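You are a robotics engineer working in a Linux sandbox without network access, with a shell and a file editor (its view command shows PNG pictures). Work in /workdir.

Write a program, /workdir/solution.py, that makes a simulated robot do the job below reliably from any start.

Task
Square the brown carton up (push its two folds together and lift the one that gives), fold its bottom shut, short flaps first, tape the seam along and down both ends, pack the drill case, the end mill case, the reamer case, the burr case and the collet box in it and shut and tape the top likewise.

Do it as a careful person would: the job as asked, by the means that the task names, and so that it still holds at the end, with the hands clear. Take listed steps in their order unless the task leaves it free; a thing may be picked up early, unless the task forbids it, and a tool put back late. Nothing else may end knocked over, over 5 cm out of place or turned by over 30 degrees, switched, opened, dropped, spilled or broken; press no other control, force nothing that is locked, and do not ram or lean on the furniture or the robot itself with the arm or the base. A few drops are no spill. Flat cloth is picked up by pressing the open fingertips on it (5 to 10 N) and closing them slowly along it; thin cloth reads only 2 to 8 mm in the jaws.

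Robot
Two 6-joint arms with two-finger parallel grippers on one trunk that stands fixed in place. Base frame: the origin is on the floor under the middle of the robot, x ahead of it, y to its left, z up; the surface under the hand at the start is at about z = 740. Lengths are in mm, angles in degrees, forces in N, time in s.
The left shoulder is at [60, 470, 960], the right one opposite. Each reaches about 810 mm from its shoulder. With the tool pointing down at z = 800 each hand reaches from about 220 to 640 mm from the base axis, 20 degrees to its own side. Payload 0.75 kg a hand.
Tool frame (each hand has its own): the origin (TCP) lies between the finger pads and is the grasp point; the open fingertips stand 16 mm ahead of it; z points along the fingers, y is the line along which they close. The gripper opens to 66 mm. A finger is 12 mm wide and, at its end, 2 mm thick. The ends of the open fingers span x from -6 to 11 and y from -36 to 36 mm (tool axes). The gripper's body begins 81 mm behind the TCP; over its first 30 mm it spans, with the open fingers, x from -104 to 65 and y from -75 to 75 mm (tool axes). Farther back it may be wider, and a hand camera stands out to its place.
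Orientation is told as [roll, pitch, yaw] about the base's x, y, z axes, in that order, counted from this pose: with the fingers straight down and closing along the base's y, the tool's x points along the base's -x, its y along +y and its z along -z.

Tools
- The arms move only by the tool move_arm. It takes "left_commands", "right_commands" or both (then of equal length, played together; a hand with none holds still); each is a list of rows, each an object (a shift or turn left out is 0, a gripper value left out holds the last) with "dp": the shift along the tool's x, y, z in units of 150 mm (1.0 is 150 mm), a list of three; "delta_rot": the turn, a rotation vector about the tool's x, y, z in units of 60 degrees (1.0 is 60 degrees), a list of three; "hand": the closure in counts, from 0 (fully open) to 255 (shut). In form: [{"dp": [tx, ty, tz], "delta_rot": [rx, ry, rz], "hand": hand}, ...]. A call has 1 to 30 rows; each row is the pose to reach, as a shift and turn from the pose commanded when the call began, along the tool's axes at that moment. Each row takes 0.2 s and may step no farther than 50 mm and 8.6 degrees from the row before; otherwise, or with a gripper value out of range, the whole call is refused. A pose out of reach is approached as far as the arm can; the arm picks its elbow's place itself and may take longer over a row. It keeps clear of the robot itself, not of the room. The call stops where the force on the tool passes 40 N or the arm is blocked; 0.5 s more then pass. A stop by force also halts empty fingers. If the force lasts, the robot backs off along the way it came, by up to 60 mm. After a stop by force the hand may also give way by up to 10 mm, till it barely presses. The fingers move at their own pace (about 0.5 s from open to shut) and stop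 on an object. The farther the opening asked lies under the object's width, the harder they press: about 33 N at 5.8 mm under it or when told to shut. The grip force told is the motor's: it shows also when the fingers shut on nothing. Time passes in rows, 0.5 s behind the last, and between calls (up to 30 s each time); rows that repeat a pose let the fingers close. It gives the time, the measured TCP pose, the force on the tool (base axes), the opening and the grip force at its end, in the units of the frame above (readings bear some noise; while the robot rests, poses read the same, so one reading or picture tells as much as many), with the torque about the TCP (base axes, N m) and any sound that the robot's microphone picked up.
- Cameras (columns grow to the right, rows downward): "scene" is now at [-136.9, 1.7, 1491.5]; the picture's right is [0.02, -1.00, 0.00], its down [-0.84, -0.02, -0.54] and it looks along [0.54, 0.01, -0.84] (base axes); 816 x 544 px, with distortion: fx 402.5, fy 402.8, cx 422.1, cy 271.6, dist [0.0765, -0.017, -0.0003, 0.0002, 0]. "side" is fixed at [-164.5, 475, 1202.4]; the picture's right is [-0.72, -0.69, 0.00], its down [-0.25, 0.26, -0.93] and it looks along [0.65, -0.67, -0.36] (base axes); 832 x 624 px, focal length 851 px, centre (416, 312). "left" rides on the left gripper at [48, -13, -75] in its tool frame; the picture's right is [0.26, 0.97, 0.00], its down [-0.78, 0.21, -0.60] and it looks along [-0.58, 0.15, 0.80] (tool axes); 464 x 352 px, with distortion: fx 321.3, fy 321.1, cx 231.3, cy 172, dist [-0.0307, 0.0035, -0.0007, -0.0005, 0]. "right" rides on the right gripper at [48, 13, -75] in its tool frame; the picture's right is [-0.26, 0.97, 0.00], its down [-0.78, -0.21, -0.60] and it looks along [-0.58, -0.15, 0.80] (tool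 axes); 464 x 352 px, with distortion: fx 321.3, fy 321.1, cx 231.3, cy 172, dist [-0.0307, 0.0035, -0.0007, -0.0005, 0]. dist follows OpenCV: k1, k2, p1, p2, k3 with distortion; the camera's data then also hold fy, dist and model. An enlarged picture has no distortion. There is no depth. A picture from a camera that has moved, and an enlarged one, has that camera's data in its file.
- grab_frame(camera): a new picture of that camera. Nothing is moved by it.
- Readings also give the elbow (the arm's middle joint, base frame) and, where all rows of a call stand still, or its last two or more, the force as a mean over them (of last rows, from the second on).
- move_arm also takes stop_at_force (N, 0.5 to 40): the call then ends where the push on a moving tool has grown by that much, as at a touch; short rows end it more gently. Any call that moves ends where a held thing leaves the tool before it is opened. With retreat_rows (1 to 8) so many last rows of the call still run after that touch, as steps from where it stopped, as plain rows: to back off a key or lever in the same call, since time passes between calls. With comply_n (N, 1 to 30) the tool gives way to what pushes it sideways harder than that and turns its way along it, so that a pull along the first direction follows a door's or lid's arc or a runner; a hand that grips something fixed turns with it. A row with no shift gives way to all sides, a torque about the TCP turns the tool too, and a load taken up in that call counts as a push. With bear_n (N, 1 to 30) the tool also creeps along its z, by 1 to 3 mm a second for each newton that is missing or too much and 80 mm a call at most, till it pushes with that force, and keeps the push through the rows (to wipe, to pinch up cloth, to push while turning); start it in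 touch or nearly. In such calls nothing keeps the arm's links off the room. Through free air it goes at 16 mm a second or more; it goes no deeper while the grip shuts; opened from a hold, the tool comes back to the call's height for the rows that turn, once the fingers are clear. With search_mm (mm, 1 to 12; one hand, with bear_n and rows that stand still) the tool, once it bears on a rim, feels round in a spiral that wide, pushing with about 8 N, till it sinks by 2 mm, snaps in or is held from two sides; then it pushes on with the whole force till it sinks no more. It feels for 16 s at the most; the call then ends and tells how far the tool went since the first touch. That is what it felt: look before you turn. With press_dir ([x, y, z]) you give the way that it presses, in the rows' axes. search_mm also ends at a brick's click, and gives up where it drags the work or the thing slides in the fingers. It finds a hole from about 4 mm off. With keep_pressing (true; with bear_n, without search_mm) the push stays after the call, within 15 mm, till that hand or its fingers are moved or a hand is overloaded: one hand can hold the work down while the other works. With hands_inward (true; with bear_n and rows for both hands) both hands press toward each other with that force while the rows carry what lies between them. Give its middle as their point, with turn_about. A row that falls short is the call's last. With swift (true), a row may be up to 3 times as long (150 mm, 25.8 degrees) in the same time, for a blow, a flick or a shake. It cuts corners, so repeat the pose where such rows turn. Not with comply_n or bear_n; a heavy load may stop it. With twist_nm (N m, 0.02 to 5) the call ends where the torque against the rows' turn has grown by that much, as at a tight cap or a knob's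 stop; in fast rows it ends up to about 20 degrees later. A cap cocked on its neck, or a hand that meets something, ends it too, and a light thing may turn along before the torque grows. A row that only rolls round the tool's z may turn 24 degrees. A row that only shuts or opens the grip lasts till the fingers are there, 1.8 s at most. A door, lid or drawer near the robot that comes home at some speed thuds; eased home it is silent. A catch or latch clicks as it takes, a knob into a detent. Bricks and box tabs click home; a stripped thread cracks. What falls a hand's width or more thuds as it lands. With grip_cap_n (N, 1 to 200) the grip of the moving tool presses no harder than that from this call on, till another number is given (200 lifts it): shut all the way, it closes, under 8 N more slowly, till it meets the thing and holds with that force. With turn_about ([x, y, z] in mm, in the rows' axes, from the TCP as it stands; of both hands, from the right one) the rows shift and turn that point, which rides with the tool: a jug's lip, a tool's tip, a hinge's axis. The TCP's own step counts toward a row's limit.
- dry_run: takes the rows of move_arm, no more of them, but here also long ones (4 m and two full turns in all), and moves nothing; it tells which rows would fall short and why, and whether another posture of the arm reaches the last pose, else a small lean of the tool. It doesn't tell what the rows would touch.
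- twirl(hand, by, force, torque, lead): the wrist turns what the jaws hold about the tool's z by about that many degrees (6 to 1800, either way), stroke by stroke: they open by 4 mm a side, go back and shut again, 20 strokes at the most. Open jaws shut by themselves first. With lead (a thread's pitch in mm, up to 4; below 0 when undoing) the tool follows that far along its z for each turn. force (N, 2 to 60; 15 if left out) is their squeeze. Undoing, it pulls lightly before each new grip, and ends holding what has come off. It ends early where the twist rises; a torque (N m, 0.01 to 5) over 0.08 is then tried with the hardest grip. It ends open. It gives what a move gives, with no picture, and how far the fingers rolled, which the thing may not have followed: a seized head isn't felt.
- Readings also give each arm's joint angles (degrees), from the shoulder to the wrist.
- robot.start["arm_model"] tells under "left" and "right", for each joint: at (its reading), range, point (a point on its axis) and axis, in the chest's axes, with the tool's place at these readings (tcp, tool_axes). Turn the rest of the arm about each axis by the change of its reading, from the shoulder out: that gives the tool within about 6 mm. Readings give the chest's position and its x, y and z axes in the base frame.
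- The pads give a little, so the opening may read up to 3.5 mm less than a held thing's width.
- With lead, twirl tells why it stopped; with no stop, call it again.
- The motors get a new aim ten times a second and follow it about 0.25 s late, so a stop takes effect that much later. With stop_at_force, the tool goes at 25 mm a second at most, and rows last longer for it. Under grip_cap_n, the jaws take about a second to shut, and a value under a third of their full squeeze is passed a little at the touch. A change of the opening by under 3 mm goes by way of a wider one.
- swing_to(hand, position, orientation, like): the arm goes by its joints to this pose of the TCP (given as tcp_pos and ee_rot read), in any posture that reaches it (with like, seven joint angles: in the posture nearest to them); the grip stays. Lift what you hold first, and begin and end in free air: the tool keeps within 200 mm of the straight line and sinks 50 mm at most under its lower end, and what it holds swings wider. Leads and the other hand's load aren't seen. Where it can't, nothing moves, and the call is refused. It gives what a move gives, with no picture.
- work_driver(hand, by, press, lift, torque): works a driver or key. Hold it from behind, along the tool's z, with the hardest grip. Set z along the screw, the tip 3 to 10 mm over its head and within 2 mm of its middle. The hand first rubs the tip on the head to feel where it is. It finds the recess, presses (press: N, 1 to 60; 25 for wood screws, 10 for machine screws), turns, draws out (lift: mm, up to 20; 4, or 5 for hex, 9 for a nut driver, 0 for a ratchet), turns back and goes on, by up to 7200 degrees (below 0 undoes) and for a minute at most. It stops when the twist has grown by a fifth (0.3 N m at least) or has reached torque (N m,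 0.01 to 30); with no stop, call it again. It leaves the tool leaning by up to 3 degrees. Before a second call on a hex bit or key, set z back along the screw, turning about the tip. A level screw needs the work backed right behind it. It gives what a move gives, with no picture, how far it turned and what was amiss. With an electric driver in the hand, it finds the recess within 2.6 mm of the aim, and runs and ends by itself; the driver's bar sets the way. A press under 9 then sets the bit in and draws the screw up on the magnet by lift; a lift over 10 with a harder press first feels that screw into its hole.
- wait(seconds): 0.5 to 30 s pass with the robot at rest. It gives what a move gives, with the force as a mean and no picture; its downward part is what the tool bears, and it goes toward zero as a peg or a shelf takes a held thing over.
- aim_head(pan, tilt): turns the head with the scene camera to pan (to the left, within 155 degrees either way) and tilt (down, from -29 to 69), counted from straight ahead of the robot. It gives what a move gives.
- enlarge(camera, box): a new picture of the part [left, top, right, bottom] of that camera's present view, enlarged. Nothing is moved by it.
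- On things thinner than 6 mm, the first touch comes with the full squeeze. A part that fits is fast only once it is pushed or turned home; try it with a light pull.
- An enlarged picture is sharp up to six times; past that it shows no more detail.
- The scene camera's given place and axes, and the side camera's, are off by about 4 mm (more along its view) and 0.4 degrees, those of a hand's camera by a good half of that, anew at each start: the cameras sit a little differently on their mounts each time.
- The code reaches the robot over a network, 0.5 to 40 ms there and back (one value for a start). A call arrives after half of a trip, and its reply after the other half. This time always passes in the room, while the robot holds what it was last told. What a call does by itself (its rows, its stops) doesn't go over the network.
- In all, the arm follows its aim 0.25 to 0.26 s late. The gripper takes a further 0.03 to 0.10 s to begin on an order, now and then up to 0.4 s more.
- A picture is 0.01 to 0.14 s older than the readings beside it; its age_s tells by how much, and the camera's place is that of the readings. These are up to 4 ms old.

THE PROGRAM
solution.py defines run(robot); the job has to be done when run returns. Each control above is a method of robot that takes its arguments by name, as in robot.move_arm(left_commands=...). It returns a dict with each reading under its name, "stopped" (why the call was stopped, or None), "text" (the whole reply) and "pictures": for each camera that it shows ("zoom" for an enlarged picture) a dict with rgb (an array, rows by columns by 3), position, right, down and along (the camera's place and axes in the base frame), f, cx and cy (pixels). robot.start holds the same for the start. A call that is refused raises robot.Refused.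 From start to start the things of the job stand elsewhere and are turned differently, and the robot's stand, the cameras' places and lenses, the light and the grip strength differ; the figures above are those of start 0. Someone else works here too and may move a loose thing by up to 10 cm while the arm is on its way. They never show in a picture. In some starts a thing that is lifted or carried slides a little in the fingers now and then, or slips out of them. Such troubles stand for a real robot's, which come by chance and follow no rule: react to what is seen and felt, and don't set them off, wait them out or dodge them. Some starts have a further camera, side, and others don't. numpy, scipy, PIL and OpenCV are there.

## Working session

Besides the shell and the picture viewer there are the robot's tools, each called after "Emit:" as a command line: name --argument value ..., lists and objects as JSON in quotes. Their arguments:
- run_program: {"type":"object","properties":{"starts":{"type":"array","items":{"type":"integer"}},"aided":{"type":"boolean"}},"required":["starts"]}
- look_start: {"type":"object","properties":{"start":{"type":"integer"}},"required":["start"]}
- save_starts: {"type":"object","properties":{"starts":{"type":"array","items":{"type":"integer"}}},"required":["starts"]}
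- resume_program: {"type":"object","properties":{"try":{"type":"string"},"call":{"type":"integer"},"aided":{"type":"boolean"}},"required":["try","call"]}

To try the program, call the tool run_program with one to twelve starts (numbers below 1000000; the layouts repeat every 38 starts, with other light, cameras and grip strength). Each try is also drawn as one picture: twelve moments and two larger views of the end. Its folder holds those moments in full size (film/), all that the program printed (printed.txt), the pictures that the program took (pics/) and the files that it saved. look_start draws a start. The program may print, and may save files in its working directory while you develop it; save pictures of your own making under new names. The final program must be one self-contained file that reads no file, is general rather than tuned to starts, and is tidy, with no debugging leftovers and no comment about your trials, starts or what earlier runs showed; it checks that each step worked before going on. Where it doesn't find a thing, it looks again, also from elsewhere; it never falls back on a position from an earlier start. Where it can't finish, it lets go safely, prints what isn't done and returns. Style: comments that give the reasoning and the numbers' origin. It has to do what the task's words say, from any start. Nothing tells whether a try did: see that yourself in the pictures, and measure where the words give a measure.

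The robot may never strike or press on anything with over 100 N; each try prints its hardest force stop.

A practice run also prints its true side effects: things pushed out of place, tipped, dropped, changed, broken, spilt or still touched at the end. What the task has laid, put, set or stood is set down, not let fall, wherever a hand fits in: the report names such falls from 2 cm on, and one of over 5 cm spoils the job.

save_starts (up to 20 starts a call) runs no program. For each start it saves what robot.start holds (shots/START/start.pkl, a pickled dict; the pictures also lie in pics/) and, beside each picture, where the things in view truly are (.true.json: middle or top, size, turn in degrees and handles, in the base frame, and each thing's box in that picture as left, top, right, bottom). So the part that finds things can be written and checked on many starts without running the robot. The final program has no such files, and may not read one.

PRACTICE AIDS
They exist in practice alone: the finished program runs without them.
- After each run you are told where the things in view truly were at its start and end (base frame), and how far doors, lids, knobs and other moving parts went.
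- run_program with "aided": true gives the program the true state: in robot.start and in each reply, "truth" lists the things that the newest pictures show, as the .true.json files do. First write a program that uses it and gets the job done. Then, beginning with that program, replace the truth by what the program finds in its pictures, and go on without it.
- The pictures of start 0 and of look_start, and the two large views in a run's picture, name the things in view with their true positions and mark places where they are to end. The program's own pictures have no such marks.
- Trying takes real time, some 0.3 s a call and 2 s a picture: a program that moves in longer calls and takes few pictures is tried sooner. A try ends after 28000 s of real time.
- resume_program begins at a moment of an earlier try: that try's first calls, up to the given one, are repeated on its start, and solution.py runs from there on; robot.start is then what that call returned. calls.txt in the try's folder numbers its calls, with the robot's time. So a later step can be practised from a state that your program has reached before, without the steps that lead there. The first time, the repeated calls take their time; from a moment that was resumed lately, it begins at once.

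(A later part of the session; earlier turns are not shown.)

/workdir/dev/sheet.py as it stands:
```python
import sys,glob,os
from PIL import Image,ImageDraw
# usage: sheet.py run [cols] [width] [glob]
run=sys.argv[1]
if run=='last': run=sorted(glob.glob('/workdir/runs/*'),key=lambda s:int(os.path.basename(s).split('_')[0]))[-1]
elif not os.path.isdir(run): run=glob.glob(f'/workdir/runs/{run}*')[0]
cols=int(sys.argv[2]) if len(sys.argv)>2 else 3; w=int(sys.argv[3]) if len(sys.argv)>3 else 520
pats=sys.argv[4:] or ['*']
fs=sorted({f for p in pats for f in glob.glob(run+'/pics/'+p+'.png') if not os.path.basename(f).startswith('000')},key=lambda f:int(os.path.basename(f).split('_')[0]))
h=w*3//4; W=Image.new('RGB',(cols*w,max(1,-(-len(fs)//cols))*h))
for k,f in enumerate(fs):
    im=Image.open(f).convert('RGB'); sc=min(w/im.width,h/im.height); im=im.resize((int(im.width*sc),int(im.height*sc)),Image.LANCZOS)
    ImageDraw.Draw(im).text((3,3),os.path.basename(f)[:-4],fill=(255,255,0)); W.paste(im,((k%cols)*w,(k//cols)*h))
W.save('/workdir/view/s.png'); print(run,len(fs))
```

```bash
cd /workdir; cat src/b_arms.py; cat dev/build.py; cat solution.py; cat dev/q.sh
```

```text
# ---------------------------------------------------------------------------------------------
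# Moving

# Waist, shoulder and elbow at rest: the wrist is 500 mm over the table and out at the side, so
# the hand may turn any way there, and it hides none of the work from the head's camera.
REST = {LEFT: vec(18, -15, 100, 0, 85, 0), RIGHT: vec(-10, -15, 100, 0, 85, 0)}


class Arm:
    """What has been asked of one arm, and how to ask so that it gets there."""

    def __init__(self, hand):
        self.hand = hand
        self.load = (0.0, NONE)             # weight in the hand, and its middle in the tool's axes

    def restart(self, pose, q):
        """Take the read pose as the goal: at the beginning, and after a stop."""
        self.goal, self.q = pose, nearest_posture(self.hand, pose, q)[0]
        self.bias, self.drag = np.zeros(6), np.zeros(6)
        self.sent = self.command(self.q, NONE)

    def command(self, q, push):
        """The pose to command so that the soft joints come to rest at q, exerting `push`."""
        self.drag = np.clip(self.drag + (q - self.q) / 0.15, -1, 1)
        self.q = q
        pose, J = chain(self.hand, q)
        weight, middle = self.load
        wrench = np.r_[push, NONE][:6] + np.r_[weight * Z, np.cross(pose.R @ middle / 1000, weight * Z)]
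        give = np.degrees(J.T @ wrench / STIFFNESS)
        return chain(self.hand, q - droop(q, J) + FRICTION_LAG * self.drag + self.bias + give)[0]


class Motion:
    """Moves of one or both hands. Arguments named `paths`, `poses` or `jaws` map hands to theirs."""

    def __init__(self, robot):
        self.robot, self.reading, self.heard = robot, robot.start, ''
        self.arms = {hand: Arm(hand) for hand in HANDS}
        self.restart()

    def call(self, name, **arguments):
        try:
            reply = getattr(self.robot, name)(**arguments)
        except self.robot.Refused as refusal:
            raise Trouble(f'{name} was refused: {refusal}') from None
        if 'left_tcp_pos' in reply:
            self.reading = reply
        self.heard += ''.join(line for line in reply['text'].splitlines() if 'heard' in line)
        return reply

    def restart(self):
        for hand, arm in self.arms.items():
            arm.restart(self.pose(hand), self.joints(hand))

    def pose(self, hand):
        turn = Rotation.from_euler('xyz', self.reading[hand + '_ee_rot'], degrees=True)
        return Pose(vec(*self.reading[hand + '_tcp_pos']), turn.as_matrix() @ DOWN)

    def joints(self, hand):
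        return np.delete(vec(*self.reading[hand + '_joint angles']), 2)     # the third is a dummy

    def opening(self, hand):
        return self.reading[hand + '_gripper_width']

    def goal(self, hand):
        return self.arms[hand].goal

    def lag(self, hand):
        return self.goal(hand).p - self.pose(hand).p

    def send(self, rows, jaws=None, **options):
        """Play rows of (joint angles, push), at most 30 a call and less than half a turn."""
        commands = {hand: [self.arms[hand].command(*row) for row in rows[hand]] for hand in rows}
        while any(commands.values()):
            count = 0
            for row in zip(*(commands[hand][:30] for hand in rows)):
                if count and any(np.linalg.norm(turn_between(self.arms[hand].sent.R, pose.R)) > 160
                                 for hand, pose in zip(rows, row)):
                    break
                count += 1
            arguments = {}
            for hand in rows:
                origin = self.arms[hand].sent
                grip = {'hand': round(255 * (1 - min(jaws[hand], 66) / 66))} if hand in (jaws or ()) else {}
                arguments[hand + '_commands'] = [
                    {'dp': (origin.R.T @ (pose.p - origin.p) / 150).tolist(),
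                     'delta_rot': (turn_between(origin.R, pose.R) / 60).tolist(), **grip}
                    for pose in commands[hand][:count]]
            try:
                reply = self.call('move_arm', **arguments, **options)
            except Trouble:
                self.restart()
                raise
            for hand in rows:
                self.arms[hand].sent, commands[hand] = commands[hand][count - 1], commands[hand][count:]
            if reply['stopped'] or 'out of reach' in reply['text']:
                self.restart()
                raise Trouble(reply['stopped'] or 'a pose was out of reach')

    def follow(self, paths, step=30, turn=6, jaws=None, **options):
        """Move in straight lines through lists of poses, at `step` mm and `turn` degrees a row.
        A push changes by 1.5 N a row at most, since it stands for a shift of some millimetres."""
        rows = {hand: [] for hand in paths}
        last = {hand: self.goal(hand) for hand in paths}
        q = {hand: self.arms[hand].q for hand in paths}
        for poses in zip(*paths.values()):
            count = max(max(between(last[hand], pose, step, turn),
                            int(np.linalg.norm(pose.push[:3] - last[hand].push[:3]) / 1.5) + 1)
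                        for hand, pose in zip(paths, poses))
            for hand, pose in zip(paths, poses):
                for row in blend(last[hand], pose, count):
                    following, spare = nearest_posture(hand, row, q[hand])
                    if spare < 0 or np.abs(following - q[hand]).max() > 40:
                        raise Trouble(f'the {hand} hand cannot reach {np.round(row.p)}')
                    q[hand] = following
                    rows[hand].append((following, row.push))
                last[hand] = pose
        for hand in paths:
            self.arms[hand].goal = last[hand]
        self.send(rows, jaws, **options)

    def move(self, hand, *poses, jaw=None, **options):
        self.follow({hand: poses}, jaws=None if jaw is None else {hand: jaw}, **options)

    def both(self, *pairs, **options):
        """Move through pairs of (left pose, right pose)."""
        self.follow(dict(zip(HANDS, zip(*pairs))), **options)

    def grip(self, jaws, **options):
        self.follow({hand: [self.goal(hand)] * 2 for hand in jaws}, jaws=jaws, **options)

    def trim(self, *hands):
        """In free air: take what the joints now miss their goal by into all later commands."""
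        for hand in hands:
            arm = self.arms[hand]
            arm.bias = arm.bias + arm.q - nearest_posture(hand, self.pose(hand), arm.q)[0]

    def glide(self, routes, jaws=None):
        """Move by the joints through lists of joint angles; the hand that is done first waits."""
        rows = {}
        for hand, route in routes.items():
            q, rows[hand] = self.arms[hand].q, []
            for target in route:
                poses = [chain(hand, q + k * (target - q))[0] for k in np.linspace(0, 1, 9)]
                count = max(int(np.abs(target - q).max() / 8) + 1,
                            *(between(a, b, 40 / 8, 7.5 / 8) for a, b in zip(poses, poses[1:])))
                rows[hand] += [(q + (target - q) * k / count, NONE) for k in range(1, count + 1)]
                q = target
        count = max(map(len, rows.values()))
        for hand, row in rows.items():
            row += row[-1:] * (count - len(row))
            self.arms[hand].goal = chain(hand, row[-1][0])[0]
        self.send(rows, jaws)
        for hand in routes:
            if np.abs(self.joints(hand) - self.arms[hand].q).max() > 25:
                self.restart()
                raise Trouble(f'the {hand} arm took another posture than the one asked for')

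    def rest(self, *hands, jaws=None):
        """Draw the arms back to their rest, leaving the wrists as they are."""
        self.glide({hand: [np.r_[REST[hand][:3], self.arms[hand].q[3:]]] for hand in hands}, jaws)

    def travel(self, targets, jaws=None):
        """Go to joint angles by way of the rest, where the wrist has room to turn. It bends from
        one side to the other with both of its rolls still, which takes it straight through its
        singularity."""
        routes = {}
        for hand, target in targets.items():
            q, arm = self.arms[hand].q, REST[hand][:3]
            bent = np.copysign(max(abs(q[4]), 30), q[4])
            routes[hand] = [np.r_[arm, q[3], bent, q[5]], np.r_[arm, target[3:]], target]
            if q[4] * target[4] < 0:
                routes[hand].insert(1, np.r_[arm, target[3], np.copysign(30, q[4]), target[5]])
        self.glide(routes, jaws)

    def begin(self, paths, jaws=None):
        """Travel to the first poses of paths, in the postures that can follow them best."""
        targets = {}
        for hand, poses in paths.items():
            options = [(margin(hand, poses, q), q) for q in postures(hand, poses[0])[0]]
            spare, targets[hand] = max(options, key=lambda option: min(option[0], 12) + (option[1][4] > 0))
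            if spare < 0:
                raise Trouble(f'the {hand} hand cannot work at {np.round(poses[-1].p)}')
        self.travel(targets, jaws)
        self.trim(*paths)
import glob
src=''.join(open(f).read() for f in sorted(glob.glob('/workdir/src/*.py')))
open('/workdir/dev/sol.py','w').write(src)
import sys; sys.path.insert(0,'/workdir/dev')
from sol import *
import pickle
np.set_printoptions(precision=1,suppress=True,linewidth=200)
def run(robot):
    m=Motion(robot); out=[]
    m.glide({h:[np.r_[m.arms[h].q[0],REST[h][1:3],m.arms[h].q[3:]],REST[h]] for h in HANDS},jaws={h:0 for h in HANDS})
    m.call('aim_head',pan=-8,tilt=50)
    def shot(tag,P=None,size=0):
        r=m.call('grab_frame',camera='scene') if P is None else None
        if P is not None:
            pic=out[0][1]; d=P-pic['position']; z=d@pic['along']; u=pic['cx']+pic['f']*(d@pic['right'])/z; v=pic['cy']+pic['f']*(d@pic['down'])/z; w=size/z*pic['f']/2
            r=m.call('enlarge',camera='scene',box=[int(u-w),int(v-w/1.5),int(u+w),int(v+w/1.5)])
        out.append((tag,list(r['pictures'].values())[0],r.get('truth'),{h:m.pose(h) for h in HANDS})); out[-1]=out[-1][:3]+({h:tuple(p) for h,p in out[-1][3].items()},)
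    shot('all'); shot('left',vec(450,100,750),900); shot('mid',vec(420,-200,750),800); shot('gun',vec(480,-570,760),750)
    for k,(l,r) in enumerate((((vec(330,40,830),-90,60,0),(vec(330,-200,830),90,60,0)),((vec(430,20,830),-80,40,-90),(vec(450,-160,830),100,35,90)),((vec(330,60,830),-60,20,0),(vec(380,-130,830),60,20,0)))):
        P={h:[tip_at(x[0]+60*Z,leaning(heading(x[1]),x[2],x[3])),tip_at(x[0],leaning(heading(x[1]),x[2],x[3]))] for h,x in zip(HANDS,(l,r))}
        m.begin(P); m.follow({h:p[1:] for h,p in P.items()}); shot('tips%d'%k,(l[0]+r[0])/2,420); print([(m.lag(h),m.joints(h)) for h in HANDS])
    for sg in (-1,1,-1,1):
        m.travel({h:np.r_[REST[h][:3],60*sg,50*sg,-100*sg] for h in HANDS}); print([(m.lag(h),m.joints(h)) for h in HANDS])
    pickle.dump(out,open('survey.pkl','wb'))
cd /workdir; python3 dev/sheet.py last "$@"
```

```bash
cd /workdir; cat dev/job.py
```

```text
from lib import *
from vis import *
HOME=A([385,-85,740.]); PSI=140
def V(b,size=600,z=850): b.zoom('scene',A([385,-85,z]),size); b.angles()
def drag(b):
    m,B,_=boxpose(b); m[2]=752; R=rot(Z,azof(B[:,0])+90)@R0
    b.go(R_,*tip(m+60*Z,R),w=66); b.go(R_,*tip(m+15*Z,R),fix=1); b.go(R_,*tip(m,R),F=-5*Z,step=5)
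    b.go(R_,*tip(A([400,-175,752.]),R0),step=6,ang=2); b.by(R_,60*Z,F=0*Z); V(b)
def square(b):
    m,B,_=boxpose(b); bb=unit(B[:,0]*[1,1,0]); m[2]=740; c=m-75*bb
    L=c-100*bb; M=c+100*bb; Rr=c+250*bb
    RL=sc(bb,40,-1); RR=sc(-bb,35)
    b.go2(tip(L-10*bb+80*Z,RL),tip(Rr+12*bb+80*Z,RR),wl=0,wr=0)
    b.go2(tip(L-10*bb+20*Z,RL),tip(Rr+12*bb+20*Z,RR),fix=1)
    b.go2(tip(L-10*bb+1*Z,RL),tip(Rr+12*bb+8*Z,RR),step=5)
    b.go(R_,*tip(Rr-10*bb+8*Z,RR),step=5)
    L=L-10*bb; M=M-10*bb
    def arc(ph,f,left=True,rad=0):
        u=bb*cs(ph)+Z*sn(ph); P=M+3.5*Z+150*u; d=unit(P-L)
        r=tip(P,sc(-bb,np.interp(ph,[0,90,135],[35,42,28])))+(-f*d-rad*u,)
        return (tip(L+1*Z,sc(bb,40+ph/15,-1))+(f*.8*(d@bb)*bb-3*Z,),r) if left else r
    for pts in ([(2,6),(3,12),(5,14),(10,14)],[(20,12),(35,8),(50,6),(65,5),(80,4),(95,3)]):
        w=[arc(*p) for p in pts]; b.path({L_:[x[0] for x in w],R_:[x[1] for x in w]},step=8)
    b.path({R_:[arc(98,0,False,8)]})
    b.path({L_:[(b.nom[L_][0]+d,b.nom[L_][1],0*Z) for d in (-30*bb+15*Z,-150*bb+165*Z)]})
    b.path({R_:[arc(p,0,False,np.interp(p,[98,130],[8,1])) for p in np.linspace(98,137,6)]},step=10); V(b)
    b.path({R_:[arc(p,0,False,1) for p in np.linspace(137,100,6)]+[arc(p,0,False,-2) for p in (90,80,70)]},step=10); V(b)
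    b.by(R_,50*bb+30*Z,F=0*Z); V(b)
def hold(m,B,jaw,pitch,f,gap=0):
    """both hands on the short walls' middles; B: carton axes, first column towards the right hand"""
    t=-B[:,0]; z=-t*cs(pitch)+np.cross(jaw,t)*sn(pitch)
    a=azof(t); RR=tilt(az(90+(a-90)*.45),68)
    return tip(m+(103+gap)*t,frame(z,y=jaw))+(-f*t,),tip(m-(103+gap)*t,RR)+(f*t,)
def both(b,ws,**k): return b.path({L_:[w[0] for w in ws],R_:[w[1] for w in ws]},**k)
def enter2(b,ws,wl=None,wr=None):
    b.enter(L_,[w[0] for w in ws],wl); b.enter(R_,[w[1] for w in ws],wr)
def flip1(b):
    m,B,th=boxpose(b); y0=azof(-B[:,0]); B0=np.column_stack([-Y,X,Z])
    def at(m,yaw,ph,f,gap=0):
        B=rot(Z,yaw-90)@rot(Y,ph)@B0; return hold(m,B,B[:,1],-22*cs(ph),f,gap)
    top=HOME+165*Z
    pre=[at(m+120*Z,y0,0,0,70),at(m,y0,0,0,25)]
    turn=[at(m+(top-m)*k,y0,ph,10) for k,ph in ((.3,5),(.6,15),(1,45))]+[at(top,y0+(PSI-y0)*k,45+45*k,10) for k in (.25,.5,.75,1)]
    enter2(b,pre+turn,60,0); b.show()
    both(b,pre); b.learn(*H); both(b,pre[1:]); b.show()
    both(b,[at(m,y0,0,0,0),at(m,y0,0,10)],step=8); b.show()
    both(b,turn,step=12,ang=4); b.show(); V(b)
    both(b,[at(HOME+122*Z,PSI,90,10)],step=8); b.show(); V(b)
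    both(b,[at(HOME+122*Z,PSI,90,0,g) for g in (3,20)],step=8)
    B=rot(Z,PSI-90)@rot(Y,90)@B0; t=az(PSI)
    both(b,[(tip(HOME+290*Z+140*t,frame(-t*cs(35)-Z*sn(35),y=B[:,1])),hold(HOME+290*Z,B,B[:,1],0,0,50)[1])]); V(b)
def standing(b):
    """middle of the rim, t along the seam (towards the left hand), s across (towards the right hand), e along the short walls"""
    m,B,th=boxpose(b); t=unit(B[:,0]*[1,1,0]); e=unit((B@A([cs(th),0,sn(th)]))*[1,1,0])
    if t@az(PSI)<0: t=-t
    s=np.cross(Z,t); e=e*np.sign(e@s); print('   box',m,'t %.1f'%azof(t),'th',th,'up',B[:,1])
    return m+48*Z,t,s,e
def shorts(b):
    c,t,s,e=standing(b); n=np.cross(e,Z)
    def at(ph,gap=0,r=48):
        o=[]
        for sg in (1,-1):
            i=-sg*unit(n+(t-n)*np.clip(ph/70,0,1)); P=c-3*Z+sg*100*t+r*(Z*cs(ph)+i*sn(ph))+(4+gap)*(-i*cs(ph)+Z*sn(ph))
            d=-t if sg>0 else az(azof(t)-np.interp(ph,[0,100],[30,5]))
            o.append(tip(P,sc(d,np.interp(ph,[0,90,140],[55,35,18]),1 if sg<0 else -1))+(0*Z,))
        return o
    pre=[at(0,90,70),at(0,20)]; ws=[at(p) for p in range(0,151,15)]
    enter2(b,pre+ws,0,0); both(b,pre); b.learn(*H); both(b,pre[1:]); b.show(); V(b)
    for i,j in ((0,4),(4,7),(7,9),(9,10)): both(b,ws[i:j],step=8); b.show(); V(b)
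    both(b,ws[5:9][::-1]+[at(60,20),at(30,50,90)],step=12); V(b)
def ltool(t,roll,pitch=47,daz=-25):
    """left tool from the seam's left end; roll 0: jaws level"""
    return tilt(-az(azof(t)+daz),90-pitch)@rot(Z,roll)
def longs(b):
    c,t,s,e=standing(b); b.mem['c']=(c,t,s)
    def spot(sg,tt,ph,gap,r): return c+tt*t+sg*76*s+r*(Z*cs(ph)-sg*s*sn(ph))+(2+gap)*(sg*s*cs(ph)+Z*sn(ph))
    R0_=ltool(t,0); sy=-np.sign(R0_[:,1]@s); sr=np.sign((ltool(t,90)[:,1]*-sy)[2])
    def at(ph,gap=0,f=0,roll=None,dr=0):
        RL=ltool(t,sr*(np.interp(ph,[0,90],[100,60]) if roll is None else roll))
        RR=sc(-s,np.interp(ph,[0,90],[36,30]))
        return (tip(spot(-1,25,ph,gap,50+dr),RL,(0,sy*31,16))+(f*(s*cs(ph)-Z*sn(ph)),), tip(spot(1,-5,ph,gap,50+dr),RR)+(f*(-s*cs(ph)-Z*sn(ph)),))
    pre=[at(0,50,dr=90),at(0,20)]; ws=[at(p,0,np.interp(p,[0,15,90],[2,7,7])) for p in range(0,91,15)]
    b.by(L_,60*Z); 
    enter2(b,pre+ws+[at(90,roll=0)],60,0); both(b,pre); b.learn(*H); both(b,pre[1:]); b.show(); V(b)
    for i,j in ((0,2),(2,3),(3,5),(5,7)): both(b,ws[i:j],step=6); b.show(); V(b)
    b.path({L_:[at(90,0,8,r)[0] for r in (40,20,0)]},ang=4); b.show(); V(b)
    b.by(R_,80*Z+40*s,F=0*Z); b.show(); V(b)
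def shorts(b):
    c,t,s,e=standing(b); n=np.cross(e,Z); n*=np.sign(n@t)
    def at(inn,h,w):
        o=[]
        for sg in (1,-1):
            i=-sg*n; R=frame(i*sn(12)-Z*cs(12),x=e*sg*-1 if sg>0 else e); R=R@rot(Y,-4)
            o.append(tip(c-3*Z+sg*102*t+inn*i+h*Z,R,(0,np.sign(R[:,1]@i)*w/2,16))+(0*Z,))
        return o
    pre=[at(-40,110,56),at(-22,48,56)]; ws=[at(48*sn(p)-4*cs(p),48*cs(p),56) for p in range(0,91,15)]+[at(44,-18,56),at(36,-36,56)]
    enter2(b,pre+ws,56,56); both(b,pre); b.learn(*H); both(b,pre[1:]); b.show(); V(b)
    both(b,ws,step=8); b.show(); V(b)
    for k in range(2):
        g={}
        for h in H:
            d=c[2]-3-(b.pose(h)[0][2]-16); g[h]=3.5+d/np.tan(np.radians(71)); print(h,d,g[h])
        b.path({h:[b.nom[h]]*3 for h in H},grip=g,grip_cap_n=15); b.show(); V(b)
    b.path({h:[b.nom[h]] for h in H},grip={h:56 for h in H})
    both(b,[at(40,0,56),at(30,60,56),at(-30,110,56)],step=15); V(b); b.call('wait',seconds=10); V(b)
BETA=50; GRIP=A([-50,-17.5,-1.]); ROLLER=A([141.5,-50.5,0])
def gtool(beta=BETA): return frame(A([sn(beta),0,-cs(beta)]),y=-Y)
GW=5.4
def fetch(b):
    b.go(R_,(330,-330,1100)); x,q,_=findgun(b.zoom('scene',A([520,-560,770]),750)); print(x,q)
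    G=rot(Z,x[2]); c=A([x[0],x[1],769]); p=c+G@GRIP; R=G@gtool(46); b.mem['gun']=(p,R)
    q=max(ik(R_,p+40*Z,R)[0],key=lambda q:q[4]); b.glide(R_,q-[0,20,0,0,0,0],q,grip={R_:50})
    b.go(R_,p+40*Z,R,fix=1); b.go(R_,p,R,fix=1,step=10); b.show('',[R_])
    b.grip(R_,0,grip_cap_n=200); b.show('',[R_])
    b.mem['load'+R_]=(GW,gtool().T@A([80,10,0.])); b.go(R_,p+40*Z,R,step=8); b.mem['qgun']=q
    b.glide(R_,q-[0,20,0,0,0,0]); b.show('',[R_])
def gunat(b,tt,h,al,f=(0,0),ss=0):
    c,t,s=b.mem['c']; u=t*cs(al)+Z*sn(al); v=t*cs(al-90)+Z*sn(al-90); G=np.column_stack([u,v,s])
    P=c+tt*t+h*Z+ss*s; gp,gR=b.mem.get('grip',(GRIP,gtool())); p=P+G@(gp-ROLLER); F=f[0]*t+f[1]*Z
    return p,G@gR,np.r_[F,np.cross((P-p)/1000,F)]
def carry(b):
    qg=b.mem['qgun']; q1=ik(R_,A([440,-470,1050.]),R0)[0][0]; q1[5]=np.clip(qg[3]+qg[5],-170,170)
    q3=ik(R_,*gunat(b,-200,0,285)[:2])[0][0]; q2=q1.copy(); q2[5]=q3[5]; return [q1,q2,q3]
def S(b,tt,h,size=300):
    c,t,s=b.mem['c']; b.zoom('scene',c+tt*t+h*Z,size); b.angles(); b.zoom('side',c+tt*t+h*Z,size)
def bring(b):
    b.grab('scene'); b.mem['c']=standing(b)[:3]; print(carry(b),b.qd[R_])
    b.glide(R_,*carry(b)); b.path({R_:[gunat(b,-150,-48,282)]},step=20,ang=6); b.show(); b.learn(R_); b.path({R_:[gunat(b,-150,-48,282)]}); b.show('',[R_]); S(b,-120,0,400); print(b.now.get('blue tape gun'))
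    p,R,_=gunat(b,-150,-48,282); print('centre should be',p-R@gtool().T@GRIP)

def truegun(b):
    g=b.now['blue tape gun']; p,R=b.pose(R_); gp,gR=b.mem.get('grip',(GRIP,gtool())); G=R@gR.T; C=A(g['centre'])
    a=unit(G@A([-93,-17.5,0])); d=unit(A(g['handles'][0])-C); G=Rot.from_rotvec(np.cross(a,d)).as_matrix()@G
    return C,G
def rol(b):
    c,t,s=b.mem['c']; p,R=b.pose(R_); gp,gR=b.mem['grip']; G=R@gR.T; F=lambda P:A([(P-c)@t,(P-c)@s,(P-c)[2]])
    f=A(b.last['right_ft_force']); o=f"   roller read {F(p+G@(ROLLER-gp))} F {A([f@t,f@s,f[2]])} w {b.last['right_gripper_width']}"
    if 'blue tape gun' in b.now: C,G=truegun(b); o+=f" true {F(C+G@ROLLER)} al {np.degrees(np.arctan2(G[2,0],G[:,0]@t))%360:.0f}"
    print(o)
def T(b,*ws,step=6,size=260):
    b.path({R_:[gunat(b,*w) for w in ws]},step=step,ang=3); print('  ->',ws[-1]); c,t,s=b.mem['c']; b.zoom('scene',c+ws[-1][0]*t+ws[-1][1]*Z,size); b.angles(); rol(b)
def tape1(b):
    C,G=truegun(b); p,R=b.pose(R_); b.mem['grip']=(G.T@(p-C),G.T@R); print(b.mem['grip'])
    T(b,(-135,-50,282)); T(b,(-116,-50,282),(-116,-50,282,(3,0)))
    T(b,(-116,-20,282,(3,1)))
    T(b,(-116,0,282,(3,1)),(-112,10,282,(2,-1)),(-103,14,280,(1,-4)))
    T(b,(-70,14,278,(1,-6))); T(b,(-25,14,276,(1,-6))); S(b,-60,0)
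def tape1(b):
    C,G=truegun(b); p,R=b.pose(R_); b.mem['grip']=(G.T@(p-C),G.T@R)
    T(b,(-135,-55,282),(-116,-55,282),(-116,-55,282,(7,0)))
    T(b,(-116,-35,282,(7,2)));T(b,(-116,-15,282,(7,2)))
    T(b,(-116,2,282,(6,3)),(-112,12,282,(5,1)),(-103,15,280,(4,-2)),(-90,14,279,(4,-5)))
    T(b,(-20,14,276,(3,-7)))
def shift(b):
    c,t,s=b.mem['c']; R=sc(-az(azof(t)-55),40,-1); R=min((sc(-az(azof(t)-55),40,k) for k in(1,-1)),key=lambda r:Rot.from_matrix(r.T@b.nom[L_][1]).magnitude())
    b.by(L_,30*Z+10*t,F=0*Z); b.angles(); P=c+10*t-55*s+2*Z
    b.go(L_,*tip(P+35*Z,R),w=0); S(b,-30,0); b.go(L_,*tip(P,R),step=10); b.go(L_,F=-12*Z); b.show()
def tape2(b):
    T(b,(40,14,272,(3,-7))); T(b,(98,14,255,(3,-7)))
    T(b,(104,14,248,(3,-6)),(112,10,238,(0,-6)),(116,2,230,(-4,-5)),(116,-10,226,(-6,-4))); b.show()
    T(b,(116,-55,222,(-6,-4))); S(b,116,-30); b.show()
    for al in (232,242,252): T(b,(116,-55,al,(-6,-1))); b.zoom('side',b.mem['c'][0]+116*b.mem['c'][1]-40*Z,200)
    T(b,(150,-60,252)); S(b,116,-30)
def tape2(b):
    T(b,(30,14,268,(3,-7)),(70,14,245,(3,-7)),(98,14,222,(3,-7)))
    T(b,(104,14,216,(3,-6)),(112,10,211,(0,-6)),(116,2,208,(-4,-5)),(116,-10,206,(-6,-4))); b.show()
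    T(b,(116,-50,205,(-7,-4))); S(b,116,-30); b.show()
    for al in (220,235,250): T(b,(116,-50,al,(-7,-1))); b.zoom('side',b.mem['c'][0]+116*b.mem['c'][1]-40*Z,200)
    T(b,(150,-55,250)); S(b,116,-30)
def roller(b):
    c,t,s=b.mem['c']; p,R=b.pose(R_); gp,gR=b.mem['grip']; P=p+R@gR.T@(ROLLER-gp)-c
    return P@t,P[2]
def tape2(b):
    T(b,(20,14,262,(3,-7)),(45,14,235,(3,-7)),(70,14,208,(3,-7)),(80,14,208,(3,-7)))
    h0=roller(b)[1]; tt=90
    while roller(b)[1]>h0-7 and tt<150:
        tt+=7; T(b,(tt,14,208,(3,-7)))
    t1,h1=roller(b)
    T(b,(t1+4,h0-16,208,(-1,-6)),(t1+4,h0-24,208,(-6,-5))); b.show()
    t1,h1=roller(b)
    T(b,(t1,h0-66,208,(-7,-4))); S(b,116,-30); b.show()
    t1,h1=roller(b)
    for al in (220,235,250): T(b,(t1,h1,al,(-7,-1))); b.zoom('side',b.mem['c'][0]+116*b.mem['c'][1]-40*Z,200)
    T(b,(t1+35,h1,250)); S(b,116,-30)
PACK=A([350,-10,740.])
def putback(b):
    c,t,s=b.mem['c']
    b.path({R_:[gunat(b,150,60,255)]}); b.by(L_,40*Z,F=0*Z); b.go(L_,(330,200,1050))
    qg=b.mem['qgun']; q1,q2,q3=carry(b); p,R=b.mem['gun']
    b.path({R_:[gunat(b,0,70,275)]}); b.glide(R_,q2,q1,qg-[0,20,0,0,0,0],qg); b.show('',[R_])
    b.go(R_,p+40*Z,R,fix=1); b.zoom('scene',p,400); print(b.now.get('blue tape gun'))
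    R=R@gtool(46).T@gtool(50)
    b.go(R_,p+12*Z,R,step=5); b.mem['load'+R_]=(0,0*Z); b.go(R_,p,R,step=3); b.show('',[R_]); b.zoom('scene',p,400); print(b.now.get('blue tape gun'))
    b.grip(R_,50); b.by(R_,-50*R[:,2]+30*Z); b.zoom('scene',p,400); print(b.now.get('blue tape gun'))
    b.glide(R_,qg-[0,20,0,0,0,0],ik(R_,A([350,-350,1050.]),R0)[0][0])
def flip2(b):
    c,t,s,e=standing(b); m=c-48*Z; y0=azof(t)
    def plan(sg,j):
        def at(m,yaw,ph,f,gap=0):
            B=rot(Z,yaw-90)@rot(Y,sg*ph)@np.column_stack([-Y,X,Z]); return hold(m,B,j*B[:,1],-25*j*cs(ph),f,gap)
        top=(HOME+PACK)/2+172*Z
        pre=[at(m+100*Z,y0,0,0,60),at(m,y0,0,0,25)]
        turn=[at(m*[1,1,0]+top*Z,y0,0,10)]+[at(top,PSI,p,10) for p in range(20,181,20)]+[at(PACK+100*Z,PSI,180,10)]
        return at,pre,turn
    opts=[(sg,j) for sg in (1,-1) for j in (1,-1)]
    for o in opts:
        at,pre,turn=plan(*o); ws=[w[0] for w in pre+turn]; print(o,[round(b.trace(L_,ws,q)) for q in ik(L_,*ws[0][:2])[0]],'mount z',-ws[0][1][2,0],'z',ws[0][1][:,2],[b.trace(R_,[w[1] for w in pre+turn],q) for q in ik(R_,*pre[0][1][:2])[0]])
def flip2(b):
    b.grab('scene'); c,t,s,e=standing(b); m=c-48*Z; y0=azof(t)
    def at(m,yaw,ph,f,gap=0):
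        B=rot(Z,yaw-90)@rot(Y,-ph)@np.column_stack([-Y,X,Z]); return hold(m,B,-B[:,1],25*cs(ph),f,gap)
    top=(HOME+PACK)/2+175*Z
    pre=[at(m+120*Z,y0,0,0,60),at(m,y0,0,0,25)]
    turn=[at(m*[1,1,0]+top*Z,y0,0,10)]+[at(top,PSI,p,10) for p in range(20,181,20)]+[at(PACK+100*Z,PSI,180,10)]
    enter2(b,pre+turn,60,0); b.show()
    both(b,pre); b.learn(*H); both(b,pre[1:]); b.show(); V(b)
    both(b,[at(m,y0,0,0,0),at(m,y0,0,10)],step=8); b.show()
    for i,j in ((0,1),(1,4),(4,7),(7,10),(10,11)): both(b,turn[i:j],step=12,ang=4); b.show(); V(b)
    both(b,[at(PACK+50*Z,PSI,180,10)],step=6); b.show(); V(b)
    both(b,[at(PACK+54*Z,PSI,180,0,g) for g in (3,25)],step=8)
    both(b,[at(PACK+230*Z,PSI,180,0,45)]); V(b)
PACK=A([352,0,740.]); PSP=92
def flip2(b):
    b.grab('scene'); c,t,s,e=standing(b); m=c-48*Z; y0=azof(t)
    def at(m,yaw,ph,f,gap=0):
        B=rot(Z,yaw-90)@rot(Y,-ph)@np.column_stack([-Y,X,Z]); return hold(m,B,-B[:,1],np.interp(cs(ph),[-1,1],[-35,42]),f,gap)
    top=(HOME+PACK)/2+175*Z
    pre=[at(m+120*Z,y0,0,0,60),at(m,y0,0,0,25)]
    turn=[at(m*[1,1,0]+top*Z,y0,0,10)]+[at(top,y0+(PSP-y0)*min(1,p/60),p,10) for p in range(20,181,20)]+[at(PACK+90*Z,PSP,180,10)]
    enter2(b,pre+turn,60,0); b.show()
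    both(b,pre); b.learn(*H); both(b,pre[1:]); b.show(); V(b)
    both(b,[at(m,y0,0,0,0),at(m,y0,0,10)],step=8); b.show()
    for i,j in ((0,4),(4,11)): both(b,turn[i:j],step=12,ang=4); b.show(); V(b)
    both(b,[at(PACK+50*Z,PSP,180,10)],step=6); b.show(); V(b)
    both(b,[at(PACK+54*Z,PSP,180,0,g) for g in (3,25)],step=8)
    both(b,[at(PACK+230*Z,PSP,180,0,45)]); V(b)
def splay(b):
    c,t,s,e=standing(b); b.mem['c']=(c,t,s)
    def at(ph,gap=0,f=0,r=52):
        o=[]
        for sg in (-1,1):
            u=Z*cs(ph)+sg*s*sn(ph); n=sg*s*cs(ph)-Z*sn(ph)
            R=frame(sg*t*sn(28)-Z*cs(28),x=-sg*s)
            o.append(tip(c+sg*76*s+r*u-(8+gap)*n,R)+(f*n,))
        return o
    pre=[at(0,15,r=150),at(0,15)]; ws=[at(p,0,min(5,1+p/5)) for p in range(0,131,13)]
    enter2(b,pre+ws,0,0); b.learn(*H); both(b,pre); b.show(); V(b)
    for i,j in ((0,4),(4,8),(8,11)): both(b,ws[i:j],step=8); b.show(); V(b)
    b.call('wait',seconds=3)
    both(b,[at(p,5) for p in (110,90,70,50)]+[at(30,10,r=120)],step=12); V(b)
def splay(b):
    c,t,s,e=standing(b); b.mem['c']=(c,t,s)
    def at(ph,gap=0,f=(0,0),r=57):
        o=[]
        for sg,ff in zip((-1,1),f):
            u=Z*cs(ph)+sg*s*sn(ph); n=sg*s*cs(ph)-Z*sn(ph)
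            R=frame(sg*t*sn(25)-Z*cs(25),x=s if sg<0 else s*RS)
            o.append(tip(c+sg*76*s+r*u-(np.interp(ph,[0,40],[9,4])+gap)*n,R)+(ff*n,))
        return o
    RS=1
    pre=[at(0,15,r=150),at(0,15)]; ws=[at(p) for p in range(0,121,15)]
    enter2(b,pre+ws,0,0); b.learn(*H); both(b,pre); b.show(); V(b)
    f=A([4.,4.])
    for ph in range(10,116,15):
        w=at(ph,0,f); both(b,[w],step=8); lag=A([-b.err(h)@unit(x[2]) for h,x in zip(H,w)]); f=np.clip(f+.4*lag,3,12)
        print(ph,lag,f,[round(b.err(h)@(Z*cs(ph)+sg*s*sn(ph))) for h,sg in zip(H,(-1,1))]); V(b)
    b.call('wait',seconds=3)
    both(b,[at(p,5) for p in (100,80,60)]+[at(30,10,r=130)],step=12); V(b)
def splay(b):
    c,t,s,e=standing(b); b.mem['c']=(c,t,s)
    def at(ph,gap=0,f=(0,0),r=57):
        o=[]
        for sg,ff in zip((-1,1),f):
            u=Z*cs(ph)+sg*s*sn(ph); n=sg*s*cs(ph)-Z*sn(ph); ln=np.interp(ph,[0,40],[20,8]) if sg>0 else 0
            R=frame(-sg*s*sn(ln)-Z*cs(ln),x=s)
            o.append(tip(c+sg*76*s+r*u-(np.interp(ph,[0,30,90],[20,8,2])+gap)*n,R)+(ff*n,))
        return o
    pre=[at(0,10,r=110),at(0,10)]; ws=[at(p) for p in range(0,121,15)]
    enter2(b,pre+ws,60,60); b.learn(*H); both(b,pre); b.show(); V(b)
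    f=A([4.,4.])
    for ph in range(10,116,15):
        w=at(ph,0,f); r=both(b,[w],step=8); lag=A([-b.err(h)@unit(x[2]) for h,x in zip(H,w)]); f=np.clip(f+.4*lag,3,12)
        print(ph,lag,f,[round(b.err(h)@(Z*cs(ph)+sg*s*sn(ph))) for h,sg in zip(H,(-1,1))]); V(b)
        if r['stopped']: return
    b.call('wait',seconds=3)
    both(b,[at(p,5) for p in (100,80,60)]+[at(30,10,r=130)],step=12); V(b)
def splay(b):
    c,t,s,e=standing(b); b.mem['c']=(c,t,s)
    def at(ph,gap=0,f=(0,0),r=57):
        o=[]
        for sg,ff in zip((-1,1),f):
            u=Z*cs(ph)+sg*s*sn(ph); n=sg*s*cs(ph)-Z*sn(ph); ln=np.interp(ph,[0,60],[24,5])
            R=frame(-s*sn(ln)-Z*cs(ln),x=-s) if sg>0 else frame(-t*sn(25)-Z*cs(25),x=s)
            o.append(tip(c+sg*76*s+(5*t if sg>0 else 0)+r*u-(np.interp(ph,[0,30,90],[22 if sg>0 else 13,9,2])+gap)*n,R)+(ff*n,))
        return o
    pre=[at(0,10,r=110),at(0,10)]; ws=[at(p) for p in range(0,121,15)]
    print([apart(*w) for w in pre+ws],[min(plate(*w[1][:2]).values()) for w in ws])
    enter2(b,pre+ws,0,64); b.learn(*H); both(b,pre); b.show(); V(b)
    f=A([4.,4.])
    for ph in range(10,116,15):
        w=at(ph,0,f); r=both(b,[w],step=8); lag=A([-b.err(h)@unit(x[2]) for h,x in zip(H,w)]); f=np.clip(f+.4*lag,3,12)
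        print(ph,lag,f,[round(b.err(h)@(Z*cs(ph)+sg*s*sn(ph))) for h,sg in zip(H,(-1,1))]); V(b)
        if r['stopped']: return
    b.call('wait',seconds=3)
    both(b,[at(p,5) for p in (100,80,60)]+[at(30,10,r=130)],step=12); V(b)
CASES={'drill case':(110,45,22),'end mill case':(105,40,24),'reamer case':(120,26,26),'burr case':(85,36,20),'collet box':(45,45,48)}
SLOT={'drill case':(-56,-8,0,22),'end mill case':(56,-8,0,-22),'reamer case':(0,-5,0,0),'burr case':(0,22,26,0),'collet box':(0,-46,26,0)}
def shell(c,t,s,lf=-60):
    """walls and flaps as boxes (middle, axes, half size); c = middle of the rim"""
    o=[]
    for sg in (1,-1):
        o.append((c+sg*102*t+9*Z,np.column_stack([t,s,Z]),A([2,75,57+2]))); o[-1]=(c+sg*102*t-16*Z,o[-1][1],A([2,75,82]))
        o.append((c+sg*77*s-48*Z,np.column_stack([t,s,Z]),A([102,2,50])))
        u=Z*cs(lf)-sg*s*sn(lf); o.append((c+sg*77*s+38*u,np.column_stack([t,np.cross(u,t),u]),A([100,2,38])))
    return o
def clear(P,boxes):
    d=999
    for m,B,hs in boxes:
        q=np.abs((P-m)@B)-hs; d=min(d,(np.linalg.norm(np.maximum(q,0),axis=1)+np.minimum(q.max(1),0)).min())
    return d
def graspat(C,d,dims,th):
    off=min(20,dims[0]/2-22); R=tilt(d,th); P=A([*C[:2],740+max(8,dims[2]-30)])+off*d
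    return tip(P+5*d,R)
def inbox(c,t,s,name,rel,up=0,k=1):
    tt,ss,zz,ro=SLOT[name]; G=rot(s,-ro*k*np.sign(np.cross(s,Z)@t)*-1)@np.column_stack([-s,t*np.sign(np.cross(Z,-s)@t),Z])
    B=c+tt*k*t+ss*s+(-92+zz+up+CASES[name][1]/2*abs(sn(ro*k)))*Z
    return B+G@rel[0],G@rel[1]
def pack(b,names=CASES):
    b.glide(R_,ik(R_,A([330,-280,1050.]),R0)[0][0]); b.glide(L_,ik(L_,A([330,280,1050.]),R0)[0][0])
    for name in names:
        b.grab('scene'); c,t,s,e=standing(b); dims=CASES[name]; T=b.truth[name]; C=A([*T['centre'][:2],740.]); box=shell(c,t,s,-68)
        others=[(A(b.truth[n]['centre']),rot(Z,b.truth[n]['yaw']),A(v)/2) for n,v in CASES.items() if n!=name]
        best=[]
        for k in range(0,360,180 if dims[0]>50 else 90):
            d=az(T['yaw']+k)
            for th in (10,15,20,25):
                p,R=graspat(C,d,dims,th); G=np.column_stack([d,np.cross(Z,d),Z]); rel=(G.T@(p-C),G.T@R)
                for h in H:
                    q=ik(h,p,R)[0][0]; lift=p+120*Z+60*unit((SH[h]-p)*[1,1,0])
                    rm=b.trace(h,[(p+50*Z,R),(lift,R)],q)
                    if rm<0: continue
                    ws=[inbox(c,t,s,name,rel,175,0),inbox(c,t,s,name,rel,50,0),inbox(c,t,s,name,rel,30),inbox(c,t,s,name,rel)]
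                    rm=min(rm,b.trace(h,ws,ik(h,*ws[0])[0][0]))
                    cl=min(clear(p+u*Z+handpts(h,66)@R.T,box+others) for u in (0,40,80)); ci=[clear(w[0]+handpts(h,dims[1])@w[1].T,box) for w in ws]
                    best.append((min(rm*2,cl,*ci),h,k,th,round(rm),round(cl),np.round(ci),p,R,rel,ws,lift))
        best.sort(key=lambda x:-x[0]); print(name); [print('  ',x[:7]) for x in best[:3]]
        _,h,k,th,_,_,_,p,R,rel,ws,lift=best[0]
        b.glide(h,ik(h,lift+60*Z,R)[0][0],grip={h:66}); b.go(h,p+45*Z,R,fix=1); b.grab(h); b.go(h,p,R,step=10); b.grip(h,0,grip_cap_n=200); b.show('',[h])
        b.path({h:[(p+50*Z,R),(lift,R)]}); b.glide(h,ik(h,lift+60*Z,R)[0][0],ik(h,*ws[0])[0][0]); b.learn(h); b.show('',[h])
        b.path({h:ws[1:3]},step=15); b.learn(h); b.path({h:ws[3:]},step=6); b.show('',[h]); V(b,400,800); print(b.now.get(name))
        b.grip(h,dims[1]+8); b.path({h:ws[2::-1]},step=20); b.glide(h,ik(h,A([330,220,1020.]),R0)[0][0]); V(b,400,800); print(b.now.get(name))
```

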